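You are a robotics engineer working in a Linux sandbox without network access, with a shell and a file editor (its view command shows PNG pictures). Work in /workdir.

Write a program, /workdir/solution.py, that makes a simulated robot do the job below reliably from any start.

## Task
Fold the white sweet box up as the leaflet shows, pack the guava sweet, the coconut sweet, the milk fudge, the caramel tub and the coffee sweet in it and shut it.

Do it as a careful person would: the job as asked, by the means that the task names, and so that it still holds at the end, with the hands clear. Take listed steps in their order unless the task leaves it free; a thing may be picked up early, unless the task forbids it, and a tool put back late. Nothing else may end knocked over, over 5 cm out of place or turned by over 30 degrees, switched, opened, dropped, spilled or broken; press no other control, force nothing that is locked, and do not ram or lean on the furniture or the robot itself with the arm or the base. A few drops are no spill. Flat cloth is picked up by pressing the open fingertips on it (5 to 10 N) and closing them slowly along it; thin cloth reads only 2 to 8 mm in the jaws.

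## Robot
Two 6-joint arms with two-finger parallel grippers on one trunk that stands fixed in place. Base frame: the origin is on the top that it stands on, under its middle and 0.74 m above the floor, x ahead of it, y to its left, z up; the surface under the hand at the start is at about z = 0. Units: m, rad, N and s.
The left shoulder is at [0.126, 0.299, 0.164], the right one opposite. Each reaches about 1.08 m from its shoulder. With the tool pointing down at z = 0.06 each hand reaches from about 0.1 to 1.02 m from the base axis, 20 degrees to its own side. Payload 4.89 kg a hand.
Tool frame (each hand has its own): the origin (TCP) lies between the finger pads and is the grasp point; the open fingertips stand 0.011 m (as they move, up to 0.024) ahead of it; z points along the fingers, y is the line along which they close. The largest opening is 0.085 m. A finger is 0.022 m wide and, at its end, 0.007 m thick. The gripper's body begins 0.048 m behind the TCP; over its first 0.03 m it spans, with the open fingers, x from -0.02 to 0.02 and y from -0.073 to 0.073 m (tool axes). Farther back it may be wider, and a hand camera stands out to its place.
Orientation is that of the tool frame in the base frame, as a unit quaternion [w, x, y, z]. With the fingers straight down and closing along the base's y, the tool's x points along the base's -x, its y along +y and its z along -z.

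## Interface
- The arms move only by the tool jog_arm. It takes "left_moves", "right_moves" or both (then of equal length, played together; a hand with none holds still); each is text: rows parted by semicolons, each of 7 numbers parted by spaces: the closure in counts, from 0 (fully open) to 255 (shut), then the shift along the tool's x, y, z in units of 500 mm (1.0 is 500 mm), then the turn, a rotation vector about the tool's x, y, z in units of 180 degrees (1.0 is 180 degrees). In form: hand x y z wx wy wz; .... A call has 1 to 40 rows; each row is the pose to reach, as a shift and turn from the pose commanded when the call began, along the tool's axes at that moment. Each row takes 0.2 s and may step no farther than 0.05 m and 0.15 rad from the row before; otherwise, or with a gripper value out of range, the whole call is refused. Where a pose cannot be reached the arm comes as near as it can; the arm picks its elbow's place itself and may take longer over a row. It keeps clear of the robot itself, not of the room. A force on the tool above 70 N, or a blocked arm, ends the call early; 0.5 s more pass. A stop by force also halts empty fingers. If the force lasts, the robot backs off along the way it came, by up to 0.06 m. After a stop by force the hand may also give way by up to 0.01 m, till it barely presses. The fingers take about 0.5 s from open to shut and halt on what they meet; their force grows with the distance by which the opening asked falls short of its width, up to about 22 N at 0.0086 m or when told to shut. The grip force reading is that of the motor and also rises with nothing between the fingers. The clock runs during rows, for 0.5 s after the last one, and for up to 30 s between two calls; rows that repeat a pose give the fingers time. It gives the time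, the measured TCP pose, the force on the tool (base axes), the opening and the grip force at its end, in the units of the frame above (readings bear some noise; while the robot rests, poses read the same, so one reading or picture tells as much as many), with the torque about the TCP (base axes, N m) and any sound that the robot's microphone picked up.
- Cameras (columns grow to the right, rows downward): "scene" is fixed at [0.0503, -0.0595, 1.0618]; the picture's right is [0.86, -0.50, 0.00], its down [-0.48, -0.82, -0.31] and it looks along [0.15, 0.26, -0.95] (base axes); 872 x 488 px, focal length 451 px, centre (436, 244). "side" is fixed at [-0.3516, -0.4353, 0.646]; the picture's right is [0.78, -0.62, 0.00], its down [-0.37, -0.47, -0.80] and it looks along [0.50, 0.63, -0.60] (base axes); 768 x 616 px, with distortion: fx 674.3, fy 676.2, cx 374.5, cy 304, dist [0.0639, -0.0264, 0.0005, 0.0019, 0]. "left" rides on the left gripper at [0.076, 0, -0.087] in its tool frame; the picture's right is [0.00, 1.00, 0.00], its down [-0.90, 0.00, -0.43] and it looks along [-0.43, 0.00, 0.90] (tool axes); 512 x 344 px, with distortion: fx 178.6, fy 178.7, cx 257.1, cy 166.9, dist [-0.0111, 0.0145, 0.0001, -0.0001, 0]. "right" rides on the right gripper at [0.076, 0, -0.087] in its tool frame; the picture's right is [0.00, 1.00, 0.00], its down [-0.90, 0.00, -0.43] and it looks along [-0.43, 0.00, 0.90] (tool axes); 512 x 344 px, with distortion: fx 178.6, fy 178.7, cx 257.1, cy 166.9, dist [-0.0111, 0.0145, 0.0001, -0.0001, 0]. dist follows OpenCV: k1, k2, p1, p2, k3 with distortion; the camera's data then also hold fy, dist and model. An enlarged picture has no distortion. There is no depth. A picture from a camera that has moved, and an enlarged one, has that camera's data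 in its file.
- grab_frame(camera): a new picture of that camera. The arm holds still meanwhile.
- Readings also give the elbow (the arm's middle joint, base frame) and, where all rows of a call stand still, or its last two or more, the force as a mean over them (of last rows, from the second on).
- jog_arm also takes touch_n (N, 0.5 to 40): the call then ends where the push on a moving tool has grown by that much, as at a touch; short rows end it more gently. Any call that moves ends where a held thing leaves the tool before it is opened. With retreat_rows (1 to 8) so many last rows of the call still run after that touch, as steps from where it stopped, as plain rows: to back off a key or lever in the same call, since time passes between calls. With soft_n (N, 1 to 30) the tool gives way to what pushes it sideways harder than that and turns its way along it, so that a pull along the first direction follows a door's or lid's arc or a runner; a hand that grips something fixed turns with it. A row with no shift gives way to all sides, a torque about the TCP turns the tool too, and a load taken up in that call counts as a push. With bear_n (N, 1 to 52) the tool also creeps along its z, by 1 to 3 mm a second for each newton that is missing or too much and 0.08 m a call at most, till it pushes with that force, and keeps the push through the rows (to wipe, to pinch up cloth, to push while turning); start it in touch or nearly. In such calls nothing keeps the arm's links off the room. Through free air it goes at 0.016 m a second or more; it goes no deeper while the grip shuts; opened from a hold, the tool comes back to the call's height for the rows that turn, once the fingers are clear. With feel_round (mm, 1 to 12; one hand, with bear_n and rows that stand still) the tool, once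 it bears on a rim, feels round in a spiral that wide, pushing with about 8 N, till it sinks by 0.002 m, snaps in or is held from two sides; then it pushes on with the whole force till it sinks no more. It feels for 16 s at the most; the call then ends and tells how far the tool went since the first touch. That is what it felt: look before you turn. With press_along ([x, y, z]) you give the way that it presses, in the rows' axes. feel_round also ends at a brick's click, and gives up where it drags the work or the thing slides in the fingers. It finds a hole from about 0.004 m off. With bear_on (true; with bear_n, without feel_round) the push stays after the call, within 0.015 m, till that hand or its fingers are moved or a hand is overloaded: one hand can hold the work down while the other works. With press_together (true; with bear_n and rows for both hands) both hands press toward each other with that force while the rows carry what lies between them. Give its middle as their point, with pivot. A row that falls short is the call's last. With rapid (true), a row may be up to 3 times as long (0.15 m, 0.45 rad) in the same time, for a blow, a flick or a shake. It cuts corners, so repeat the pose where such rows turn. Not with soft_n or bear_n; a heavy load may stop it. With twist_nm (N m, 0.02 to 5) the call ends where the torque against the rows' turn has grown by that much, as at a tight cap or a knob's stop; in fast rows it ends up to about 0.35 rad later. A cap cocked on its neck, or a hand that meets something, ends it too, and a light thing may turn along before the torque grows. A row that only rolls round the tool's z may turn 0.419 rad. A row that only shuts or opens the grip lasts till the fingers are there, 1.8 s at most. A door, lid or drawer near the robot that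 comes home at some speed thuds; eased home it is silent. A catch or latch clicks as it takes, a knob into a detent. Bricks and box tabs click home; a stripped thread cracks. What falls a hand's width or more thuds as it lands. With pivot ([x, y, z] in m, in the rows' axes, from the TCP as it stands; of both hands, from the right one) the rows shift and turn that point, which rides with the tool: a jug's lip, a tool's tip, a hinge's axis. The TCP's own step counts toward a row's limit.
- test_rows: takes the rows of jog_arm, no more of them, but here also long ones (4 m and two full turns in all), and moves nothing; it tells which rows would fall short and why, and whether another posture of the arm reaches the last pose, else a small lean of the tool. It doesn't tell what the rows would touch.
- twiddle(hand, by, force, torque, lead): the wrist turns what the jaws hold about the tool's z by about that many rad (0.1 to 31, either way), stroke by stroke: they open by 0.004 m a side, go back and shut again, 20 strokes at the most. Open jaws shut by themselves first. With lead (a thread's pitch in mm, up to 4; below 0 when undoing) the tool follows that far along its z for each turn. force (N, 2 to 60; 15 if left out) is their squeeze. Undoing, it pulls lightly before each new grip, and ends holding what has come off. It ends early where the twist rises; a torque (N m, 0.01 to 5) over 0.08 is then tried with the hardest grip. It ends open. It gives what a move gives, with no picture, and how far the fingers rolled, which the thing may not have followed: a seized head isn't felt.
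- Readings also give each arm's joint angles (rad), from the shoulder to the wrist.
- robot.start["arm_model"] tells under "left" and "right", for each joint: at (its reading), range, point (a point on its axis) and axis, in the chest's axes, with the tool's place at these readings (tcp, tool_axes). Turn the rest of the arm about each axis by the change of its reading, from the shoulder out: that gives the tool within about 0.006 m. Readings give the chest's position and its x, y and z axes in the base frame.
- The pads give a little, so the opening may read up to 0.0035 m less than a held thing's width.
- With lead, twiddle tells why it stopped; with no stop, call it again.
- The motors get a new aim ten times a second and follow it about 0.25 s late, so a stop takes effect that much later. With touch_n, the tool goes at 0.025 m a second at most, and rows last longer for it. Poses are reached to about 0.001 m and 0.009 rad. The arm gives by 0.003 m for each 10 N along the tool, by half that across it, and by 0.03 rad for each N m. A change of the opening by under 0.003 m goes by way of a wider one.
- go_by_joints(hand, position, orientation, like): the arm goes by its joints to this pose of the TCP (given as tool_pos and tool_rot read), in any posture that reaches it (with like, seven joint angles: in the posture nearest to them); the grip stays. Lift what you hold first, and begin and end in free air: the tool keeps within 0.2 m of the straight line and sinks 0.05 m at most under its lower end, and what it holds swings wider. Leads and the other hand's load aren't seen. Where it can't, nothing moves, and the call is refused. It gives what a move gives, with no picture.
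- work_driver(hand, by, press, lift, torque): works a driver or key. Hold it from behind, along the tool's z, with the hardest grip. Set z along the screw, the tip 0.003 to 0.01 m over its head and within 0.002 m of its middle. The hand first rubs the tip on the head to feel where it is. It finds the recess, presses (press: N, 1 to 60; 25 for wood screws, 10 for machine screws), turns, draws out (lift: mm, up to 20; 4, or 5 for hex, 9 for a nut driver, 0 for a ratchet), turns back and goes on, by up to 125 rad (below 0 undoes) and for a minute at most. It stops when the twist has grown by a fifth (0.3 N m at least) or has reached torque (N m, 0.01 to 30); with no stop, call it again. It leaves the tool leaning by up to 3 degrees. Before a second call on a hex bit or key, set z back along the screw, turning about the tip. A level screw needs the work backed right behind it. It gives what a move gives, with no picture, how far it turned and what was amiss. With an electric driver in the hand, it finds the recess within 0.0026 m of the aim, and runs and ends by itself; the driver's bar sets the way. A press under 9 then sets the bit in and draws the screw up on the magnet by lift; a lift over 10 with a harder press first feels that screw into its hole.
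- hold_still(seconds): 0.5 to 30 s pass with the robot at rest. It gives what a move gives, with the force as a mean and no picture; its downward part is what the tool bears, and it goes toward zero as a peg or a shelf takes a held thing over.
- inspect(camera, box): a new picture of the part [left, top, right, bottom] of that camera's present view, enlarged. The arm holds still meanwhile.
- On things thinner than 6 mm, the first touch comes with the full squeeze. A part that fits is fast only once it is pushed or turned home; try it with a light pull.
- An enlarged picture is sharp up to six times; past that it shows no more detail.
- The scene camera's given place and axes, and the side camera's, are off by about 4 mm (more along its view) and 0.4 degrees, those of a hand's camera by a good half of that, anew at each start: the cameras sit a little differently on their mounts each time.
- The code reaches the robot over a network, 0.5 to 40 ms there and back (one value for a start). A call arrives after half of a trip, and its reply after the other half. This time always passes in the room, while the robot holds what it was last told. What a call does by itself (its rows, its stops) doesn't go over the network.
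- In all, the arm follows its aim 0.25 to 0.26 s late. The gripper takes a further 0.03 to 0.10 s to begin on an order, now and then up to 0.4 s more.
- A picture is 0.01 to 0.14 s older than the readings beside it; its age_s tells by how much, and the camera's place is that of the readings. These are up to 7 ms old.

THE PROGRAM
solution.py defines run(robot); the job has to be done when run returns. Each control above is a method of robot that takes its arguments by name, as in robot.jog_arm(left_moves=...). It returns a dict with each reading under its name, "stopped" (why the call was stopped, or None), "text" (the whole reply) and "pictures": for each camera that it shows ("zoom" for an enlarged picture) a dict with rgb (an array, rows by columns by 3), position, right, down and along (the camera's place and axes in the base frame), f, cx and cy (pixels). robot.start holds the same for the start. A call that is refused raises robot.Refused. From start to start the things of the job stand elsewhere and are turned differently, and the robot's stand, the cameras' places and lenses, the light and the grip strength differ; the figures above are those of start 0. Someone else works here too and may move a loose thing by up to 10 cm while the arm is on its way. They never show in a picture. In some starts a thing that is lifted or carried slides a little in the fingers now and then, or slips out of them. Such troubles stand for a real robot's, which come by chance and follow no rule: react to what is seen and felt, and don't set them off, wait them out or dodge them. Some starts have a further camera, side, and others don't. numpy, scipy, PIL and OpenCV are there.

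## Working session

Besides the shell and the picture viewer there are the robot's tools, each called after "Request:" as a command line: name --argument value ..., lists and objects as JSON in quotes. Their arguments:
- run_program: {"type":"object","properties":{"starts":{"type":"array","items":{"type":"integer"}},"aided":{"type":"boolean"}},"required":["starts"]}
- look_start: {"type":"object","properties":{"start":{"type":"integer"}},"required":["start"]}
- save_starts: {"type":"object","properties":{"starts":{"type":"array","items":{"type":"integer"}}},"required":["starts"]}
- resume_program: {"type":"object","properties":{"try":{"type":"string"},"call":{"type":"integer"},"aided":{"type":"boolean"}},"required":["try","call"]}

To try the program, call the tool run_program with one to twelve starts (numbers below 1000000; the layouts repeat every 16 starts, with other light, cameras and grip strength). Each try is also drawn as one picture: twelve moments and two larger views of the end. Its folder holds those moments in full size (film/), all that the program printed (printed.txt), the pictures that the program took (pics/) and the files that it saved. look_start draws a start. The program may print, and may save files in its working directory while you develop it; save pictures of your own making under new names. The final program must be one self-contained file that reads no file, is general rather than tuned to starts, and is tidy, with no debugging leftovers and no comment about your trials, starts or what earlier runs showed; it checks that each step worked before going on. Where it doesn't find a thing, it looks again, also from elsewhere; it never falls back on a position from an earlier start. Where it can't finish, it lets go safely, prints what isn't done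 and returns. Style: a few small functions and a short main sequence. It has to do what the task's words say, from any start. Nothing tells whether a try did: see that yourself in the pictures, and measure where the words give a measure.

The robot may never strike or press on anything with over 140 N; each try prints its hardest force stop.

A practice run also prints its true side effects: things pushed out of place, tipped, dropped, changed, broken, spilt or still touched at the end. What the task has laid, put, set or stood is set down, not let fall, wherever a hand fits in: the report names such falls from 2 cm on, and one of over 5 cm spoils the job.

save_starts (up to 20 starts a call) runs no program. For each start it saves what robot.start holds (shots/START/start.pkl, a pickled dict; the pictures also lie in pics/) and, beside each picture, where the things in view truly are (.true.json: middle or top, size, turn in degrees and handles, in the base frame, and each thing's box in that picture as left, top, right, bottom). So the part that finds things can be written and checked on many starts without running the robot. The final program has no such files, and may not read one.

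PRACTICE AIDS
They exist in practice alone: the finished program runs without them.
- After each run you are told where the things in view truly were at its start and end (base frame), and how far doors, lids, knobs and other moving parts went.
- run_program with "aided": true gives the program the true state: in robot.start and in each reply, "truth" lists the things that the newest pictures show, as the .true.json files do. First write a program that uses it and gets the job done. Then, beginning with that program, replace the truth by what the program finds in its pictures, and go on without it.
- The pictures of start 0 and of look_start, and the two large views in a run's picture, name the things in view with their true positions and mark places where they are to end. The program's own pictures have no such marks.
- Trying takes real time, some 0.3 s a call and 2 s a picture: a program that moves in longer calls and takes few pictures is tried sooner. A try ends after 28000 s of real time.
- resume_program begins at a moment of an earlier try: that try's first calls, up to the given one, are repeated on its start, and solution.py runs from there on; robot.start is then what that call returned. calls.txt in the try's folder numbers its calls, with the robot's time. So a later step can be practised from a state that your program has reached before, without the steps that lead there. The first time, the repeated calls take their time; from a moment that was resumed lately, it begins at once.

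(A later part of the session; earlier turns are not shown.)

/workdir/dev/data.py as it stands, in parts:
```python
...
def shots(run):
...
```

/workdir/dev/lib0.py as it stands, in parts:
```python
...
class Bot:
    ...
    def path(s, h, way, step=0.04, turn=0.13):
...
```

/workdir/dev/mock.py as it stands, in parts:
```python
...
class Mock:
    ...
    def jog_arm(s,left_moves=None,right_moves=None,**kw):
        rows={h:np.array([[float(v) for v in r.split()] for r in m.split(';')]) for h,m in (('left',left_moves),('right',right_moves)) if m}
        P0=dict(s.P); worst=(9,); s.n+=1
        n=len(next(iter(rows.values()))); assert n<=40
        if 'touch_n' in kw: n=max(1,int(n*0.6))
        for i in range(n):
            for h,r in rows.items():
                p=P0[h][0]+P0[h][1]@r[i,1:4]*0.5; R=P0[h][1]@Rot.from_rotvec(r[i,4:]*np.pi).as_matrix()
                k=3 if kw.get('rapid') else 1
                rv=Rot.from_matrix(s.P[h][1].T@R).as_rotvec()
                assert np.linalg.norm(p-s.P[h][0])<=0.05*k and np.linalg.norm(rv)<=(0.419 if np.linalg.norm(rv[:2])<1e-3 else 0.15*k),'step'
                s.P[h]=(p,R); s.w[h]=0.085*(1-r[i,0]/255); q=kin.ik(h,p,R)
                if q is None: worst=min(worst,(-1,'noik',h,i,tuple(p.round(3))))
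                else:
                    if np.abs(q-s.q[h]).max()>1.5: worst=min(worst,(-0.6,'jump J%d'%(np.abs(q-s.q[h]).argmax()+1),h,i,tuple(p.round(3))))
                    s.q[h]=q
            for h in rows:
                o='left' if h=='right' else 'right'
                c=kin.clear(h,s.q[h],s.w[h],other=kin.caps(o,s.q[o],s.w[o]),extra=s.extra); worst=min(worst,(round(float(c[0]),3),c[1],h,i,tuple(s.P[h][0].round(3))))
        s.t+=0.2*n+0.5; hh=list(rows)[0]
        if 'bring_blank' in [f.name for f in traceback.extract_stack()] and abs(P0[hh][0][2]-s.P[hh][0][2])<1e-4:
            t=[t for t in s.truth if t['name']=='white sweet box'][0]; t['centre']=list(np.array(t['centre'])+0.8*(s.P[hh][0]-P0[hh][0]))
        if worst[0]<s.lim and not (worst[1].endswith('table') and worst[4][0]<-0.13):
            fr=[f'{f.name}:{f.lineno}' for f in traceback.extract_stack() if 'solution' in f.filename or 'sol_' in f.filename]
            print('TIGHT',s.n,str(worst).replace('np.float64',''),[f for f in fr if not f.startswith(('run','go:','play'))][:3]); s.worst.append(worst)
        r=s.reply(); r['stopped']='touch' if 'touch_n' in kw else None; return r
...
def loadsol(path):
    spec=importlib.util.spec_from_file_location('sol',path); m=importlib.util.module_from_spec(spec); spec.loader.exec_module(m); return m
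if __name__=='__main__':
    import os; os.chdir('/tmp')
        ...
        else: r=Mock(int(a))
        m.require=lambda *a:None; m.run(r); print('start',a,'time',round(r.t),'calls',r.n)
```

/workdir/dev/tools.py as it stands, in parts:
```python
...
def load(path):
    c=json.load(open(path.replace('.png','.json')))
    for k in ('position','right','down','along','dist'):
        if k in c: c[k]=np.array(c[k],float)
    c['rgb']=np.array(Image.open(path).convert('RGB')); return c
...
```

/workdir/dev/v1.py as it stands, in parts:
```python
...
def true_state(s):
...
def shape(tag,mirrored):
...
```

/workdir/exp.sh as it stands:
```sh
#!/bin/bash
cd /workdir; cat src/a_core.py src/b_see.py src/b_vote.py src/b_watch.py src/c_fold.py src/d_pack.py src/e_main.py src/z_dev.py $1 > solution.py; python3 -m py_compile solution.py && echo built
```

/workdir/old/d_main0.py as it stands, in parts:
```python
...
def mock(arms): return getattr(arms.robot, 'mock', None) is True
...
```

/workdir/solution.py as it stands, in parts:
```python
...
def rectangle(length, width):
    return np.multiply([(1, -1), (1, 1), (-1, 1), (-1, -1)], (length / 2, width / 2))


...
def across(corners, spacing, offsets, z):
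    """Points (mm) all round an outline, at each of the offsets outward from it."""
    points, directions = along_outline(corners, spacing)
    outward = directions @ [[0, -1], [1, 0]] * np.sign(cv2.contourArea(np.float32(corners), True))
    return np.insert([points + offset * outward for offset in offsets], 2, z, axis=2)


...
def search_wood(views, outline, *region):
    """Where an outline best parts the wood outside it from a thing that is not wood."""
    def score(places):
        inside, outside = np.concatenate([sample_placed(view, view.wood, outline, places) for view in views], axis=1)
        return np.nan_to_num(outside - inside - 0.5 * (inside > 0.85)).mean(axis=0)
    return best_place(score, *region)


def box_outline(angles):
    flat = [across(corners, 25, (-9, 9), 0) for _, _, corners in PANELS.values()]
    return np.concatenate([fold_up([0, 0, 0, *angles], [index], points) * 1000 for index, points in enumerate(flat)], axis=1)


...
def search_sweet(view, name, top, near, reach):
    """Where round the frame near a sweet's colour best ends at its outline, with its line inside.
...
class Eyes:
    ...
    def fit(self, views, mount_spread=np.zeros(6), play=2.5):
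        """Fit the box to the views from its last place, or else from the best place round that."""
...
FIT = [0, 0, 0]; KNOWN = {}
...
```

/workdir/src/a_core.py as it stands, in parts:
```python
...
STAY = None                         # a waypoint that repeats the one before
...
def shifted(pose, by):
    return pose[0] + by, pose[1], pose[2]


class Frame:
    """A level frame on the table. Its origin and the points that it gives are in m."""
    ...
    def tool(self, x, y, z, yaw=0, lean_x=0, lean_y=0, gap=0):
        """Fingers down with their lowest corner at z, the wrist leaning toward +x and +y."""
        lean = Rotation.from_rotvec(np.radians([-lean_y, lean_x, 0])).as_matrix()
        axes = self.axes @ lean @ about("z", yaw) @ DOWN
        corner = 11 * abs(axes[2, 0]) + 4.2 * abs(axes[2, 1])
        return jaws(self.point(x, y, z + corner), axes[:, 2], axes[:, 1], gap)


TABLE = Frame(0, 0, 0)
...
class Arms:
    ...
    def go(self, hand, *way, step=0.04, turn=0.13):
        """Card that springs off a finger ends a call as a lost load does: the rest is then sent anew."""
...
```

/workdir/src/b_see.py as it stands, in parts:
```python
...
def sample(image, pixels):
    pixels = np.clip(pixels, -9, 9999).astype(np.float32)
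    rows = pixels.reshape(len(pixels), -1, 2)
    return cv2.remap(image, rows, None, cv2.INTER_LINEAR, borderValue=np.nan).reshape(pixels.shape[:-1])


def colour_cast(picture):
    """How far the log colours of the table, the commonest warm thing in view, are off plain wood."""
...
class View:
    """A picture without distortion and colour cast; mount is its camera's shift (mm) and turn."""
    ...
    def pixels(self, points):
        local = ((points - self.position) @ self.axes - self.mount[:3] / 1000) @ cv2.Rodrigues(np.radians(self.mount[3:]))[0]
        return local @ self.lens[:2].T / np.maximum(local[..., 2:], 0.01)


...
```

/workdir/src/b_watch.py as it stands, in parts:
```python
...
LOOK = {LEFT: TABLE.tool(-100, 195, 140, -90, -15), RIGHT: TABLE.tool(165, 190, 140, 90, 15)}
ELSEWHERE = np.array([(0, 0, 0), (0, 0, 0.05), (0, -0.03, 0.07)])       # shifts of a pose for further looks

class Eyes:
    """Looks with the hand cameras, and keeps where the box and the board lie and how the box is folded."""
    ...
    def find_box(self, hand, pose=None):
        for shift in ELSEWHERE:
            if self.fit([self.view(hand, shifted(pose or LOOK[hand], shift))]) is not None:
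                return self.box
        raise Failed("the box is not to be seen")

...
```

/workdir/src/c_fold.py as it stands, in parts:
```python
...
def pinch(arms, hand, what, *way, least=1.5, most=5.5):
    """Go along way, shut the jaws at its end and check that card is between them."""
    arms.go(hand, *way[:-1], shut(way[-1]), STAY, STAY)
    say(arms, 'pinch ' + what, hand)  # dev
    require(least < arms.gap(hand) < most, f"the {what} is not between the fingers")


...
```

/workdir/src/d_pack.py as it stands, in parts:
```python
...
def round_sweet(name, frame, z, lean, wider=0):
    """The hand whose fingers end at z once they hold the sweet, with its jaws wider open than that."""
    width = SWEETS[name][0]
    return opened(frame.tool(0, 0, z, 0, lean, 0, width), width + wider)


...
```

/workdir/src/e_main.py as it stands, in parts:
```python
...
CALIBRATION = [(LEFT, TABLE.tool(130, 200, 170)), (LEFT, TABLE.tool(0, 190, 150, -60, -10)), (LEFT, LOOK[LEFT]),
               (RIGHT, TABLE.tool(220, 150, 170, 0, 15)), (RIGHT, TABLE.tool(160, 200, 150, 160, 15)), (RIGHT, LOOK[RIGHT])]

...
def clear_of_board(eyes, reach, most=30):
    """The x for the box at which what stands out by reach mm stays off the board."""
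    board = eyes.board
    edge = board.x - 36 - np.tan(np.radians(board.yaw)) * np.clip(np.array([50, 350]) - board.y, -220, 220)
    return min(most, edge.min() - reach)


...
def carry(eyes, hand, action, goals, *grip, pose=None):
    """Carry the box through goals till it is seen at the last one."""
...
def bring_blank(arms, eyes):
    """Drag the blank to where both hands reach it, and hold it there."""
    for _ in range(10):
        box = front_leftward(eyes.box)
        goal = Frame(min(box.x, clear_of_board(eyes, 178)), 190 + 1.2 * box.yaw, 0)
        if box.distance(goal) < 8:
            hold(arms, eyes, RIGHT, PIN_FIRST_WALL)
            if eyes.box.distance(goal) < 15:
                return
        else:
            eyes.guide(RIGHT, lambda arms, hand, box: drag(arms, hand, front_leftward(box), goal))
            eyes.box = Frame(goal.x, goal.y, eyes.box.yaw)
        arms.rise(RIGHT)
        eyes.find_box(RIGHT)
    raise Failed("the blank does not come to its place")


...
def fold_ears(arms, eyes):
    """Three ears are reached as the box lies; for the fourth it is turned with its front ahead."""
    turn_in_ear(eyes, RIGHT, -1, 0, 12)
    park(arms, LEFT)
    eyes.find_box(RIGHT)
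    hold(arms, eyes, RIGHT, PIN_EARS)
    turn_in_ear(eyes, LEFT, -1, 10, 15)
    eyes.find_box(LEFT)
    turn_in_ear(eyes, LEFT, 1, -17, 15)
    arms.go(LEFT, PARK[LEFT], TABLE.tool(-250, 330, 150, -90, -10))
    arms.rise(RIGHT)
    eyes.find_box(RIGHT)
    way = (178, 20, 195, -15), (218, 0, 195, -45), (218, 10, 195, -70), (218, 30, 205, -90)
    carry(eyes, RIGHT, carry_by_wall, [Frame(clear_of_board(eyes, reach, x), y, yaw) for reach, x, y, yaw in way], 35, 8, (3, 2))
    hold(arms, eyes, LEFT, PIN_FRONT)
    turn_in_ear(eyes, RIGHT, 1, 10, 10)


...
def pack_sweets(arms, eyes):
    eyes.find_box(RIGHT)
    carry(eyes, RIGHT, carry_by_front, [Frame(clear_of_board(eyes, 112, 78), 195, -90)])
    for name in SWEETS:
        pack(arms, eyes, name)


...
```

```bash
cd /workdir && python3 - <<'E'
s=open('src/e_main.py').read()
s=s.replace('''    way = (178, 20, 195, -15), (218, 0, 195, -45), (218, 10, 195, -70), (218, 30, 205, -90)
    carry(eyes, RIGHT, carry_by_wall, [Frame(clear_of_board(eyes, reach, x), y, yaw) for reach, x, y, yaw in way], 35, 8, (3, 2))
''','''    way = (178, 20, 195, -15), (218, 0, 195, -45), (218, 10, 195, -70), (218, 30, 205, -90)
    goals = [Frame(clear_of_board(eyes, reach, x), y, yaw) for reach, x, y, yaw in way]
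    carry(eyes, RIGHT, carry_by_wall, goals, 35, 8, (3, 2), pose=LOOK_BACK)
''')
s=s.replace("195, -90)])\n    for name","195, -90)], pose=LOOK_BACK)\n    for name").replace("(RIGHT, TABLE.tool(220, 150, 170, 0, 15))","(RIGHT, LOOK_BACK)")
s=s.replace('''    eyes.find_box(RIGHT)
    carry(eyes, RIGHT, carry_by_front, [Frame(clear''','''    eyes.find_box(RIGHT)
    carry(eyes, RIGHT, carry_by_front, [Frame(clear''')
open('src/e_main.py','w').write(s)
s=open('src/b_watch.py').read()
s=s.replace("ELSEWHERE =","LOOK_BACK = TABLE.tool(220, 150, 160, 0, 15)\nELSEWHERE =")
open('src/b_watch.py','w').write(s)
s=open('dev/mock.py').read()
a=s.index("        if 'bring_blank' in"); b=s.index("        if worst[0]<s.lim")
s=s[:a]+s[b:]
s=s.replace("        m.require=lambda *a:None;","        patch(m,r); m.require=lambda *a:None;")
s=s.replace("if __name__=='__main__':",'''def patch(m,r):
    import os
    T={t['name']:t for t in r.truth}; st={}
    def view(e,hand,pose):
        st['e']=e; names=[f.name for f in traceback.extract_stack()]
        if os.environ.get('ELSE') and 'find_box' in names:
            for k in m.ELSEWHERE: e.arms.go(hand,m.shifted(pose,k))
        else: e.arms.go(hand,pose,None)
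        return type('V',(),dict(hand=hand,mount=np.zeros(6)))
    m.Eyes.view=view; m.View=lambda *a:None; m.Eyes.fit=lambda e,*a,**k: np.r_[e.box.place,list(e.angles.values())]
    def wood(views,outline,mid,*a):
        t=T['sweets board' if mid[0]==300 else 'white sweet box']
        return np.array([t['centre'][0]*1000,t['centre'][1]*1000,t['yaw']%180-90 if mid[0]==300 else (t['yaw']-180+90)%360-90]),1
    m.search_wood=wood
    def sweet(view,name,top,near,reach):
        names=[f.name for f in traceback.extract_stack()]; f=st['e'].arms.flip; t=T[name]
        if 'find_sweet' not in names: return near,2
        if os.environ.get('ELSE') and 'close_in' not in names:
            st['n']=st.get('n',0)+1
            if st['n']%4: return near,0
        return m.Frame(*(np.array(t['centre'])*f*1000)[:2],(0 if name[:3] in('coc','car') else (t['yaw']*f[1]+45)%90-45)-90),2
    m.search_sweet=sweet; m.log=lambda *a:None; m.keep=lambda *a,**k:None
if __name__=='__main__':''')
open('dev/mock.py','w').write(s)
E
./exp.sh; time LIM=0.033 python3 dev/mock.py 3 6 14 13 0 2>&1 | cut -c1-220
```

```text
built
Traceback (most recent call last):
  File "/workdir/dev/mock.py", line 87, in <module>
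    patch(m,r); m.require=lambda *a:None; m.run(r); print('start',a,'time',round(r.t),'calls',r.n)
                                          ~~~~~^^^
  File "/workdir/solution.py", line 1215, in run
    step(arms, eyes)
    ~~~~^^^^^^^^^^^^
  File "/workdir/solution.py", line 1181, in pack_sweets
    pack(arms, eyes, name)
    ~~~~^^^^^^^^^^^^^^^^^^
  File "/workdir/solution.py", line 976, in pack
    pick_up(arms, name, sweet, floor_under(eyes, sweet), lean)
    ~~~~~~~^^^^^^^^^^^^^^^^^^^^^^^^^^^^^^^^^^^^^^^^^^^^^^^^^^^
  File "/workdir/solution.py", line 940, in pick_up
    pinch(arms, RIGHT, name, round_sweet(name, sweet, floor + 4, lean, 4), STAY, least=width - 4, most=width + 3)
    ~~~~~^^^^^^^^^^^^^^^^^^^^^^^^^^^^^^^^^^^^^^^^^^^^^^^^^^^^^^^^^^^^^^^^^^^^^^^^^^^^^^^^^^^^^^^^^^^^^^^^^^^^^^^^
  File "/workdir/solution.py", line 519, in pinch
    arms.go(hand, *way[:-1], shut(way[-1]), STAY, STAY)
                             ~~~~^^^^^^^^^
  File "/workdir/solution.py", line 63, in shut
    return opened(pose, 0)
  File "/workdir/solution.py", line 59, in opened
    return pose[0], pose[1], closure(gap)
           ~~~~^^^
TypeError: 'NoneType' object is not subscriptable
real	0m2.099s
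user	0m1.977s
sys	0m0.150s
```

```bash
cd /workdir && python3 - <<'E'
s=open('src/d_pack.py').read()
s=s.replace("    pinch(arms, RIGHT, name, round_sweet(name, sweet, floor + 4, lean, 4), STAY, least","    pinch(arms, RIGHT, name, *[round_sweet(name, sweet, floor + 4, lean, wider) for wider in (8, 3, 0)], least")
open('src/d_pack.py','w').write(s)
E
./exp.sh; time LIM=0.033 python3 dev/mock.py 3 6 14 13 0 2>&1 | cut -c1-220; wc -l src/*
```

```text
built
TIGHT 250 (0.032, 'f1/f2(o)', 'right', 4, ((0.13), (0.195), (0.123))) ['shut_lid:1187', 'tuck_flap:860']
The box is folded, packed and shut.
start 3 time 540 calls 266
TIGHT 231 (0.03, 'f2/leaf-0.5', 'right', 0, ((0.251), (-0.019), (0.038))) ['pack_sweets:1181', 'pack:976', 'pick_up:938']
TIGHT 232 (0.032, 'f2/leaf-0.5', 'right', 0, ((0.251), (-0.019), (0.038))) ['pack_sweets:1181', 'pack:976', 'pick_up:940']
TIGHT 250 (0.032, 'f1/f2(o)', 'right', 4, ((0.13), (0.195), (0.123))) ['shut_lid:1187', 'tuck_flap:860']
The box is folded, packed and shut.
start 6 time 536 calls 266
TIGHT 261 (0.032, 'f2/f1(o)', 'left', 4, ((0.13), (-0.195), (0.123))) ['shut_lid:1187', 'tuck_flap:860']
The box is folded, packed and shut.
start 14 time 567 calls 277
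TIGHT 110 (0.031, 'cam/bracket', 'right', 6, ((0.067), (0.157), (0.043))) ['fold_lid:1160', 'carry:1028', 'guide:486']
TIGHT 216 (0.03, 'cam/base(o)', 'right', 3, ((0.154), (0.261), (0.096))) ['pack_sweets:1181', 'pack:977', 'set_down:947']
TIGHT 250 (0.032, 'f1/f2(o)', 'right', 4, ((0.13), (0.195), (0.123))) ['shut_lid:1187', 'tuck_flap:860']
The box is folded, packed and shut.
start 13 time 540 calls 266
TIGHT 250 (0.032, 'f1/f2(o)', 'right', 4, ((0.13), (0.195), (0.123))) ['shut_lid:1187', 'tuck_flap:860']
The box is folded, packed and shut.
start 0 time 542 calls 266
  201 src/a_core.py
  157 src/b_see.py
   77 src/b_vote.py
   57 src/b_watch.py
  381 src/c_fold.py
  112 src/d_pack.py
  236 src/e_main.py
   68 src/z_dev.py
 1289 total
real	0m8.832s
user	0m8.904s
sys	0m0.116s
```

```bash
cd /workdir && ELSE=1 LIM=0.028 python3 dev/mock.py 3 6 14 13 0 9 10 12 15 2>&1 | cut -c1-220
```

```text
The box is folded, packed and shut.
start 3 time 611 calls 335
The box is folded, packed and shut.
start 6 time 604 calls 335
The box is folded, packed and shut.
start 14 time 640 calls 350
The box is folded, packed and shut.
start 13 time 605 calls 335
The box is folded, packed and shut.
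start 0 time 614 calls 335
TIGHT 221 (0.026, 'f1/leaf-0.5', 'left', 0, ((0.281), (0.052), (0.038))) ['pack_sweets:1181', 'pack:976', 'pick_up:938']
TIGHT 244 (0.026, 'f1/leaf-0.5', 'left', 0, ((0.278), (-0.039), (0.037))) ['pack_sweets:1181', 'pack:976', 'pick_up:938']
TIGHT 245 (0.027, 'f1/leaf-0.5', 'left', 0, ((0.278), (-0.039), (0.037))) ['pack_sweets:1181', 'pack:976', 'pick_up:940']
The box is folded, packed and shut.
start 9 time 640 calls 350
The box is folded, packed and shut.
start 10 time 608 calls 335
TIGHT 229 (0.026, 'f2/leaf-0.5', 'right', 0, ((0.299), (0.2), (0.037))) ['pack_sweets:1181', 'pack:976', 'pick_up:938']
TIGHT 230 (0.027, 'f2/leaf-0.5', 'right', 0, ((0.299), (0.2), (0.037))) ['pack_sweets:1181', 'pack:976', 'pick_up:940']
The box is folded, packed and shut.
start 12 time 608 calls 335
The box is folded, packed and shut.
start 15 time 608 calls 335
```

Request:
run_program --starts '[3,9]' --aided true

```text
start 3: the program crashed; ended at 7 s after 6 calls; force stops 0; side effects: none; picture: runs/055_start3/film.png
truly, at the start (base frame, m): white sweet box middle [0.107, 0.16, 0.002], turned 172.0 degrees; guava sweet middle [0.331, 0.303, 0.018], turned -87.0 degrees; white sweet box inside top [0.107, 0.159, 0.003], turned 172.0 degrees; coconut sweet middle [0.329, 0.213, 0.018], turned -91.0 degrees; milk fudge middle [0.327, 0.123, 0.018], turned -97.0 degrees; caramel tub middle [0.324, 0.033, 0.018], turned -91.0 degrees; coffee sweet middle [0.322, -0.057, 0.018], turned -88.0 degrees; sweet box leaflet middle [0.529, 0.156, 0.133], turned -90.0 degrees; yellow face cloth middle [0.356, 0.613, 0.02], its own corners [[0.258, 0.627, 0.003], [0.335, 0.555, 0.003], [0.529, 0.632, 0.003], [0.325, 0.723, 0.005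]], 34% lying open; sweets board middle [0.327, 0.123, 0.005], turned -91.0 degrees; white sweet box left side middle [0.223, 0.144, 0.002], turned to 0.0 degrees (shut 90.0, open 0.0); white sweet box left back ear middle [0.207, 0.037, 0.002], turned to 0.0 degrees (shut 90.0, open 0.0); white sweet box left front ear middle [0.238, 0.253, 0.002], turned to -0.0 degrees (shut 90.0, open 0.0); white sweet box left lid wing middle [0.182, -0.068, 0.002], turned to 0.0 degrees (shut 90.0, open 0.0)
truly, at the end (base frame, m): white sweet box middle [0.107, 0.16, 0.002], turned 172.0 degrees; guava sweet middle [0.331, 0.303, 0.018], turned -87.0 degrees; white sweet box inside top [0.107, 0.159, 0.003], turned 172.0 degrees; coconut sweet middle [0.329, 0.213, 0.018], turned -91.0 degrees; milk fudge middle [0.327, 0.123, 0.018], turned -97.0 degrees; caramel tub middle [0.324, 0.033, 0.018], turned -91.0 degrees; coffee sweet middle [0.322, -0.057, 0.018], turned -88.0 degrees; sweets board middle [0.327, 0.123, 0.005], turned -91.0 degrees; white sweet box left front ear middle [0.238, 0.253, 0.002], turned to -0.0 degrees (shut 90.0, open 0.0); sweet box leaflet middle [0.529, 0.156, 0.133], turned -90.0 degrees; white sweet box left side middle [0.223, 0.144, 0.002], turned to 0.0 degrees (shut 90.0, open 0.0); red sock middle [0.344, -0.353, 0.008], its own corners (two of the hem, then the upper outer ends) [[0.203, -0.321, 0.012], [0.339, -0.419, 0.008], [0.496, -0.341, 0.011], [0.468, -0.292, 0.016]], the middle of its top edge [0.316, -0.349, 0.006], 100% lying open; red sock middle [0.344, -0.349, 0.002], its own corners (two of the hem, then the upper outer ends) [[0.202, -0.317, 0.004], [0.339, -0.416, 0.002], [0.497, -0.338, 0.003], [0.467, -0.286, 0.006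]], the middle of its top edge [0.316, -0.345, 0.001], 100% lying open; white sweet box left lid wing middle [0.182, -0.068, 0.002], turned to 0.0 degrees (shut 90.0, open 0.0); white sweet box left back ear middle [0.207, 0.037, 0.002], turned to 0.0 degrees (shut 90.0, open 0.0); white sweet box front wall middle [0.123, 0.268, 0.002], turned to -0.0 degrees (shut 90.0, open 0.0)
truly, parts that move: white sweet box left side turns from 90 (shut) to 0 (open) degrees: 0 at the start, 0 to 0 on the way, 0 at the end; white sweet box left back ear turns from 90 (shut) to 0 (open) degrees: 0 at the start, 0 to 0 on the way, 0 at the end; white sweet box left front ear turns from 90 (shut) to 0 (open) degrees: -0 at the start, -0 to -0 on the way, -0 at the end; white sweet box left lid wing turns from 90 (shut) to 0 (open) degrees: 0 at the start, 0 to 0 on the way, 0 at the end; white sweet box lid flap turns from 90 (shut) to 0 (open) degrees: 0 at the start, 0 to 0 on the way, 0 at the end; white sweet box lid turns from 90 (shut) to 0 (open) degrees: 0 at the start, 0 to 0 on the way, 0 at the end; white sweet box back wall turns from 90 (shut) to 0 (open) degrees: -0 at the start, -0 to -0 on the way, -0 at the end; white sweet box front wall turns from 90 (shut) to 0 (open) degrees: -0 at the start, -0 to -0 on the way, -0 at the end
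Traceback (most recent call last):
  File "solution.py", line 1215, in run
    step(arms, eyes)
    ~~~~^^^^^^^^^^^^
  File "solution.py", line 1044, in survey
    blank, blank_score = search_wood(views, box_outline(eyes.angles.values()), (80, 0, 90), (120, 300, 180), (12, 12, 5))
                         ~~~~~~~~~~~^^^^^^^^^^^^^^^^^^^^^^^^^^^^^^^^^^^^^^^^^^^^^^^^^^^^^^^^^^^^^^^^^^^^^^^^^^^^^^^^^^^^^
  File "solution.py", line 401, in search_wood
    return best_place(score, *region)
  File "solution.py", line 391, in best_place
    scores = np.concatenate([score(part) for part in np.array_split(places, 1 + len(places) // 250)])
                             ~~~~~^^^^^^
  File "solution.py", line 399, in score
    inside, outside = np.concatenate([sample_placed(view, view.wood, outline, places) for view in views], axis=1)
                                      ~~~~~~~~~~~~~^^^^^^^^^^^^^^^^^^^^^^^^^^^^^^^^^^
  File "solution.py", line 382, in sample_placed
    return sample(image, view.pixels(world / 1000))
  File "solution.py", line 269, in sample
    return cv2.remap(image, rows, None, cv2.INTER_LINEAR, borderValue=np.nan).reshape(pixels.shape[:-1])
           ~~~~~~~~~^^^^^^^^^^^^^^^^^^^^^^^^^^^^^^^^^^^^^^^^^^^^^^^^^^^^^^^^^
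cv2.error: OpenCV(4.12.0) /io/opencv/modules/imgproc/src/imgwarp.cpp:1713: error: (-215:Assertion failed) dst.cols < SHRT_MAX && dst.rows < SHRT_MAX && src.cols < SHRT_MAX && src.rows < SHRT_MAX in function 'remap'

start 9: the program crashed; ended at 7 s after 6 calls; force stops 0; side effects: none; picture: runs/055_start9/film.png
truly, at the start (base frame, m): white sweet box middle [0.047, -0.157, 0.002], turned 180.0 degrees; guava sweet middle [0.281, 0.044, 0.018], turned -88.0 degrees; white sweet box inside top [0.047, -0.158, 0.003], turned 180.0 degrees; coconut sweet middle [0.278, -0.046, 0.018], turned -92.0 degrees; milk fudge middle [0.275, -0.136, 0.018], turned -98.0 degrees; caramel tub middle [0.271, -0.226, 0.018], turned -92.0 degrees; coffee sweet middle [0.268, -0.316, 0.018], turned -89.0 degrees; sweet box leaflet middle [0.44, -0.148, 0.133], turned -89.0 degrees; sweets board middle [0.275, -0.136, 0.005], turned -92.0 degrees; red sock middle [0.294, -0.603, 0.008], its own corners (two of the hem, then the upper outer ends) [[0.153, -0.571, 0.012], [0.289, -0.669, 0.008], [0.446, -0.591, 0.011], [0.418, -0.542, 0.016]], the middle of its top edge [0.266, -0.599, 0.006], 100% lying open; red sock middle [0.294, -0.599, 0.002], its own corners (two of the hem, then the upper outer ends) [[0.152, -0.567, 0.004], [0.289, -0.666, 0.002], [0.447, -0.588, 0.003], [0.417, -0.536, 0.006]], the middle of its top edge [0.266, -0.595, 0.001], 100% lying open; white sweet box left front ear middle [0.163, -0.048, 0.002], turned to -0.0 degrees (shut 90.0, open 0.0); white sweet box left side middle [0.163, -0.158, 0.002], turned to 0.0 degrees (shut 90.0, open 0.0); white sweet box left back ear middle [0.162, -0.266, 0.002], turned to 0.0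 degrees (shut 90.0, open 0.0)
truly, at the end (base frame, m): white sweet box middle [0.047, -0.157, 0.002], turned 180.0 degrees; guava sweet middle [0.281, 0.044, 0.018], turned -88.0 degrees; white sweet box inside top [0.047, -0.158, 0.003], turned 180.0 degrees; coconut sweet middle [0.278, -0.046, 0.018], turned -92.0 degrees; milk fudge middle [0.275, -0.136, 0.018], turned -98.0 degrees; caramel tub middle [0.271, -0.226, 0.018], turned -92.0 degrees; coffee sweet middle [0.268, -0.316, 0.018], turned -89.0 degrees; sweet box leaflet middle [0.44, -0.148, 0.133], turned -89.0 degrees; sweets board middle [0.275, -0.136, 0.005], turned -92.0 degrees; yellow face cloth middle [0.306, 0.363, 0.02], its own corners [[0.208, 0.377, 0.003], [0.285, 0.305, 0.003], [0.479, 0.382, 0.003], [0.275, 0.473, 0.005]], 34% lying open; white sweet box left side middle [0.163, -0.158, 0.002], turned to 0.0 degrees (shut 90.0, open 0.0); white sweet box left back ear middle [0.162, -0.266, 0.002], turned to 0.0 degrees (shut 90.0, open 0.0); white sweet box left front ear middle [0.163, -0.048, 0.002], turned to -0.0 degrees (shut 90.0, open 0.0); white sweet box left lid wing middle [0.151, -0.373, 0.002], turned to 0.0 degrees (shut 90.0, open 0.0); white sweet box back wall middle [0.046, -0.265, 0.002], turned to -0.0 degrees (shut 90.0, open 0.0); white sweet box front wall middle [0.047, -0.048, 0.002], turned to -0.0 degrees (shut 90.0, open 0.0)
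truly, parts that move: white sweet box left front ear turns from 90 (shut) to 0 (open) degrees: -0 at the start, -0 to -0 on the way, -0 at the end; white sweet box left side turns from 90 (shut) to 0 (open) degrees: 0 at the start, 0 to 0 on the way, 0 at the end; white sweet box left back ear turns from 90 (shut) to 0 (open) degrees: 0 at the start, 0 to 0 on the way, 0 at the end; white sweet box inner wall turns from 90 (shut) to 0 (open) degrees: 0 at the start, 0 to 0 on the way, 0 at the end; white sweet box wall top turns from 90 (shut) to 0 (open) degrees: -0 at the start, -0 to -0 on the way, -0 at the end; white sweet box left lid wing turns from 90 (shut) to 0 (open) degrees: 0 at the start, 0 to 0 on the way, 0 at the end; white sweet box back wall turns from 90 (shut) to 0 (open) degrees: -0 at the start, -0 to -0 on the way, -0 at the end; white sweet box front wall turns from 90 (shut) to 0 (open) degrees: -0 at the start, -0 to -0 on the way, -0 at the end
Traceback (most recent call last):
  File "solution.py", line 1215, in run
    step(arms, eyes)
    ~~~~^^^^^^^^^^^^
  File "solution.py", line 1044, in survey
    blank, blank_score = search_wood(views, box_outline(eyes.angles.values()), (80, 0, 90), (120, 300, 180), (12, 12, 5))
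                         ~~~~~~~~~~~^^^^^^^^^^^^^^^^^^^^^^^^^^^^^^^^^^^^^^^^^^^^^^^^^^^^^^^^^^^^^^^^^^^^^^^^^^^^^^^^^^^^^
  File "solution.py", line 401, in search_wood
    return best_place(score, *region)
  File "solution.py", line 391, in best_place
    scores = np.concatenate([score(part) for part in np.array_split(places, 1 + len(places) // 250)])
                             ~~~~~^^^^^^
  File "solution.py", line 399, in score
    inside, outside = np.concatenate([sample_placed(view, view.wood, outline, places) for view in views], axis=1)
                                      ~~~~~~~~~~~~~^^^^^^^^^^^^^^^^^^^^^^^^^^^^^^^^^^
  File "solution.py", line 382, in sample_placed
    return sample(image, view.pixels(world / 1000))
  File "solution.py", line 269, in sample
    return cv2.remap(image, rows, None, cv2.INTER_LINEAR, borderValue=np.nan).reshape(pixels.shape[:-1])
           ~~~~~~~~~^^^^^^^^^^^^^^^^^^^^^^^^^^^^^^^^^^^^^^^^^^^^^^^^^^^^^^^^^
cv2.error: OpenCV(4.12.0) /io/opencv/modules/imgproc/src/imgwarp.cpp:1713: error: (-215:Assertion failed) dst.cols < SHRT_MAX && dst.rows < SHRT_MAX && src.cols < SHRT_MAX && src.rows < SHRT_MAX in function 'remap'
```

```bash
cd /workdir && python3 - <<'E'
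s=open('src/b_see.py').read()
s=s.replace("rows = pixels.reshape(len(pixels), -1, 2)","rows = pixels.reshape(-1, pixels.shape[-2], 2)")
open('src/b_see.py','w').write(s)
E
./exp.sh; cat > dev/v5.py <<'E'
import sys,time,collections; sys.path.insert(0,'/workdir/dev')
from data import *
import mock
m=mock.loadsol('/workdir/solution.py'); m.log=lambda *a:None; m.fitted=lambda *a:None
src=open('/workdir/dev/v1.py').read(); exec(src[src.index('NAMES='):src.index('def view(')])
def wrap(a,p): return (a+p/2)%p-p/2
R=collections.defaultdict(list); rng=np.random.default_rng(0)
for r in sys.argv[1:]:
    S=shots(r); flip=S[-1]['flip']; casts={}; e=m.Eyes(None)
    def V(s,flip=flip):
        c=load(s['file']); return m.View(c,flip,casts.setdefault(s['cam'],m.colour_cast(c)),s['cam'],e.mounts[s['cam']])
    sc=load(f'/workdir/runs/{r}/pics/000_scene.png'); views=[m.View(sc,np.ones(3),m.colour_cast(sc))]+[V(s,np.ones(3)) for s in S[:2]]; t0=time.time()
    blank,bs=m.search_wood(views,m.box_outline(e.angles.values()),(80,0,90),(120,300,180),(12,12,5))
    board,os_=m.search_wood(views,m.across(m.rectangle(72,440),25,(-7,7),9),(300,0,0),(120,350,30),(10,15,3)); t1=time.time()
    tb=S[1]['truth']['sweets board']; eb=board-[*np.array(tb['centre'][:2])*1000,tb['yaw']%180-90]
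    if blank[1]<0: blank=blank*(1,-1,-1)+(0,0,180)
    tr,_=true_state(S[7]); e.box=m.Frame(*blank); vs=[V(s) for s in S[2:8]]; st=e.fit(vs,np.repeat((2,.25),3)); e.mounts={v.hand:v.mount for v in vs}
    print(r,'blank',wrap(blank-tr,360).round(1),round(bs,3),'board',eb.round(1),round(os_,2),f'{t1-t0:.1f}s cal',wrap(st[:3]-tr,360).round(1),np.r_[e.mounts['left'],e.mounts['right']].round(1))
    for s in S[8:]:
        tag=s['tag']; v=V(s)
        n=next((n for n in m.SWEETS if n in tag),None)
        if n:
            k=tag.replace(n,'').strip(); t=s['truth'][n]; c=np.array(t['centre'])*flip*1000
            if not(k=='above' and c[2]<40):
                f,sc=m.search_sweet(v,n,c[2]+8.7,m.Frame(c[0]+3,c[1]-2,0),(12,12) if k=='above' else (108,108)); R[k+' '+n].append((f.x-c[0],f.y-c[1],0 if n[:3] in('coc','car') else wrap(f.yaw-t['yaw']*flip[1],90),sc))
            if k!='packed': continue
        tr,_=true_state(s); e.angles=dict(zip(m.PANELS,shape(tag,flip[1]<0)))
        off=rng.uniform(-1,1,3)*(90,90,20)*rng.choice([0.1,0.3,1]); e.box=m.Frame(*(tr+off)); st=e.fit([v])
        if st is None: print('   lost',tag,off.round(),m.FIT)
        else:
            R[tag.split()[0] if n else tag].append((*(st[:3]-tr),m.FIT[1]))
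            if np.abs(st[:3]-tr).max()>4.5: print('   WRONG',tag,off.round(),(st[:3]-tr).round(),np.round(m.FIT,2))
for t,e in R.items(): e=np.array(e); print(f'{t:20s} mean',e[:,:3].mean(0).round(1),'max',np.abs(e[:,:3]).max(0).round(1),'q',e[:,3].min().round(2))
E
time python3 dev/v5.py $(cd runs; ls -d 054_*)
```

```text
built
054_start0 blank [ 0.7 -5.7  0.6] 0.163 board [-1.  -5.3  0. ] 0.75 4.3s cal [-2.1 -1.7  0.1] [ 1.2  0.5  1.2 -0.2 -0.   0.4 -2.4  0.7  0.4  0.1  0.1  0.1]
054_start1 blank [-3.7 -3.7  0.2] 0.167 board [-0.3  0.3  0. ] 0.63 4.7s cal [-0.3 -1.4  0.4] [ 0.6  0.3  4.6 -0.1 -0.  -0.1  1.7  1.4 -2.1  0.3 -0.2  0. ]
054_start11 blank [ 2.  -0.3 -0.2] 0.14 board [-1.9  2.3 -0.3] 0.68 4.6s cal [-0.9  0.  -0.4] [-1.5 -0.1  4.5 -0.   0.  -0.2 -2.  -1.3  3.6  0.2 -0.1 -0.1]
054_start14 blank [-0.7  1.3  1.6] 0.133 board [0. 1. 0.] 0.64 4.9s cal [-1.6  1.   0.3] [ 0.9 -3.8  3.7 -0.2  0.1 -0.   0.6  0.6  0.9  0.2 -0.   0.1]
054_start2 blank [2.3 2.7 0.8] 0.125 board [-0.7  0.7  0. ] 0.77 5.5s cal [-0.6 -0.1 -0.1] [-0.1 -1.1 -2.2 -0.   0.1 -0.2 -0.  -0.3  1.7  0.2 -0.  -0. ]
054_start4 blank [ 4.  -3.7  0.2] 0.125 board [ 2.8 -0.3  0.3] 0.6 5.4s cal [-0.3 -1.1  0.2] [ 0.1 -0.5  0.3 -0.2 -0.3 -0.   2.1 -2.2 -4.1  0.1  0.2  0.2]
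054_start5 blank [ 0.3  5.  -0.6] 0.12 board [-1.7  4.3  0.3] 0.61 5.1s cal [-0.6 -0.8  0.1] [ 1.4 -1.3  4.  -0.2 -0.2  0.2  1.3  2.7  1.2  0.2 -0.1  0.2]
054_start7 blank [4.7 2.3 0.8] 0.138 board [0.4 4.7 0. ] 0.75 5.3s cal [-1.1 -0.3  0.2] [-2.2 -1.3 -4.1 -0.  -0.1  0.3  1.8  0.4 -1.2  0.  -0.1 -0.1]
054_start8 blank [3.7 0.3 0.1] 0.152 board [4.9 3.7 0. ] 0.51 4.7s cal [-0.3 -1.  -0.3] [-1.5 -0.2  4.9 -0.2 -0.1  0.2 -2.2 -1.9 -1.9  0.1  0.3 -0.1]
blank                mean [-1.1 -0.8  0. ] max [1.7 2.6 0.6] q 0.99
pinned               mean [-0.9 -0.8  0.1] max [1.9 2.2 0.6] q 0.99
wall1                mean [-0.5 -0.6 -0.1] max [2.3 1.8 0.5] q 0.98
carried              mean [-0.1 -0.6  0. ] max [1.1 1.4 0.4] q 0.95
wall1 pinned         mean [-0.7 -0.7  0.1] max [2.1 2.1 0.3] q 0.99
wall2                mean [-0.9 -0.1 -0.2] max [2.1 1.3 0.5] q 0.95
ear1                 mean [-0.9 -0.5 -0.2] max [1.8 2.1 0.5] q 0.88
ear1 pinned          mean [-0.2  0.5 -0.1] max [1.5 2.6 0.5] q 0.93
ear2                 mean [-0.5  0.7 -0.1] max [1.9 2.4 0.5] q 0.96
ear3                 mean [-1.  -0.2  0.1] max [1.6 1.3 0.5] q 0.95
turned               mean [-1.  -0.8 -0.2] max [1.7 1.8 0.4] q 0.93
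turned pinned        mean [-1.  -0.6 -0.2] max [1.6 1.5 0.4] q 0.98
ear4                 mean [-0.9  0.4 -0.4] max [1.9 1.6 0.7] q 0.98
front                mean [-0.1  0.4 -0.5] max [1.1 1.3 0.8] q 0.95
moved                mean [-0.3  0.  -0.2] max [1.  1.7 0.3] q 0.92
held                 mean [ 0.8 -0.1 -0. ] max [2.5 0.8 0.5] q 0.98
lid                  mean [ 0.4 -0.1  0. ] max [2.3 0.7 0.4] q 0.98
wing-1               mean [0.5 0.3 0.4] max [3.5 1.1 0.9] q 0.86
wing1                mean [-1.2  0.1  0. ] max [3.9 0.7 0.3] q 0.85
flap                 mean [-0.5 -0.2 -0.3] max [1.3 1.5 0.9] q 0.95
open                 mean [-1.   0.1  0. ] max [1.7 2.3 0.3] q 0.9
100 guava sweet      mean [-0.6  0.7  0.2] max [2.3 2.  1. ] q 1.66
38 guava sweet       mean [-0.5  0.6  0.2] max [1.7 1.3 1. ] q 1.63
above guava sweet    mean [-0.5  0.1 -0.4] max [1.7 2.  1.7] q 1.36
packed guava sweet   mean [-1.4  0.   0. ] max [2.3 1.3 0. ] q 0.86
packed               mean [-0.9  0.3  0. ] max [2.5 2.3 0.7] q 0.83
100 coconut sweet    mean [-0.7  0.4  0. ] max [2.7 1.3 0. ] q 1.58
38 coconut sweet     mean [-0.6  0.5  0. ] max [2.3 1.7 0. ] q 1.77
above coconut sweet  mean [-0.5  0.8  0. ] max [2. 2. 0.] q 0.77
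packed coconut sweet mean [-0.3  0.4  0. ] max [1.7 1.7 0. ] q 0.77
100 milk fudge       mean [-0.5 -0.5  0.2] max [1.7 4.7 0.7] q 1.38
38 milk fudge        mean [-0.4 -0.7  0.2] max [2.3 4.  0.7] q 1.48
above milk fudge     mean [-0.5  0.6 -0.1] max [1.7 2.  1.7] q 1.65
packed milk fudge    mean [-0.2  0.9  0.2] max [3.7 6.7 1.7] q 0.48
100 caramel tub      mean [-0.5 -0.1  0. ] max [1.7 1.3 0. ] q 1.67
38 caramel tub       mean [-0.7 -0.   0. ] max [1.7 1.7 0. ] q 1.62
above caramel tub    mean [-0.6  0.   0. ] max [1.7 2.3 0. ] q 1.43
packed caramel tub   mean [-1.4 -0.1  0. ] max [2.7 1.3 0. ] q 0.47
100 coffee sweet     mean [-1.1  0.8 -0.2] max [2.3 2.7 1.7] q 1.49
38 coffee sweet      mean [-1.   0.7 -0.6] max [1.7 2.7 1.7] q 1.6
above coffee sweet   mean [-0.8  0.9 -0.2] max [1.7 2.7 1.7] q 1.31
packed coffee sweet  mean [-1.   0.5  0.2] max [2.3 2.  1.7] q 0.8
shut                 mean [-1.   0.   0.2] max [2.2 2.2 0.7] q 0.99
pinned r             mean [-1.5  1.1 -0.1] max [1.5 1.1 0.1] q 1.0
wall r               mean [-1.   0.8  0.3] max [1.  0.8 0.3] q 1.0
half turned          mean [-1.7  0.5  0.2] max [1.7 0.5 0.2] q 0.99
real	2m19.263s
user	2m21.705s
sys	0m4.336s
```

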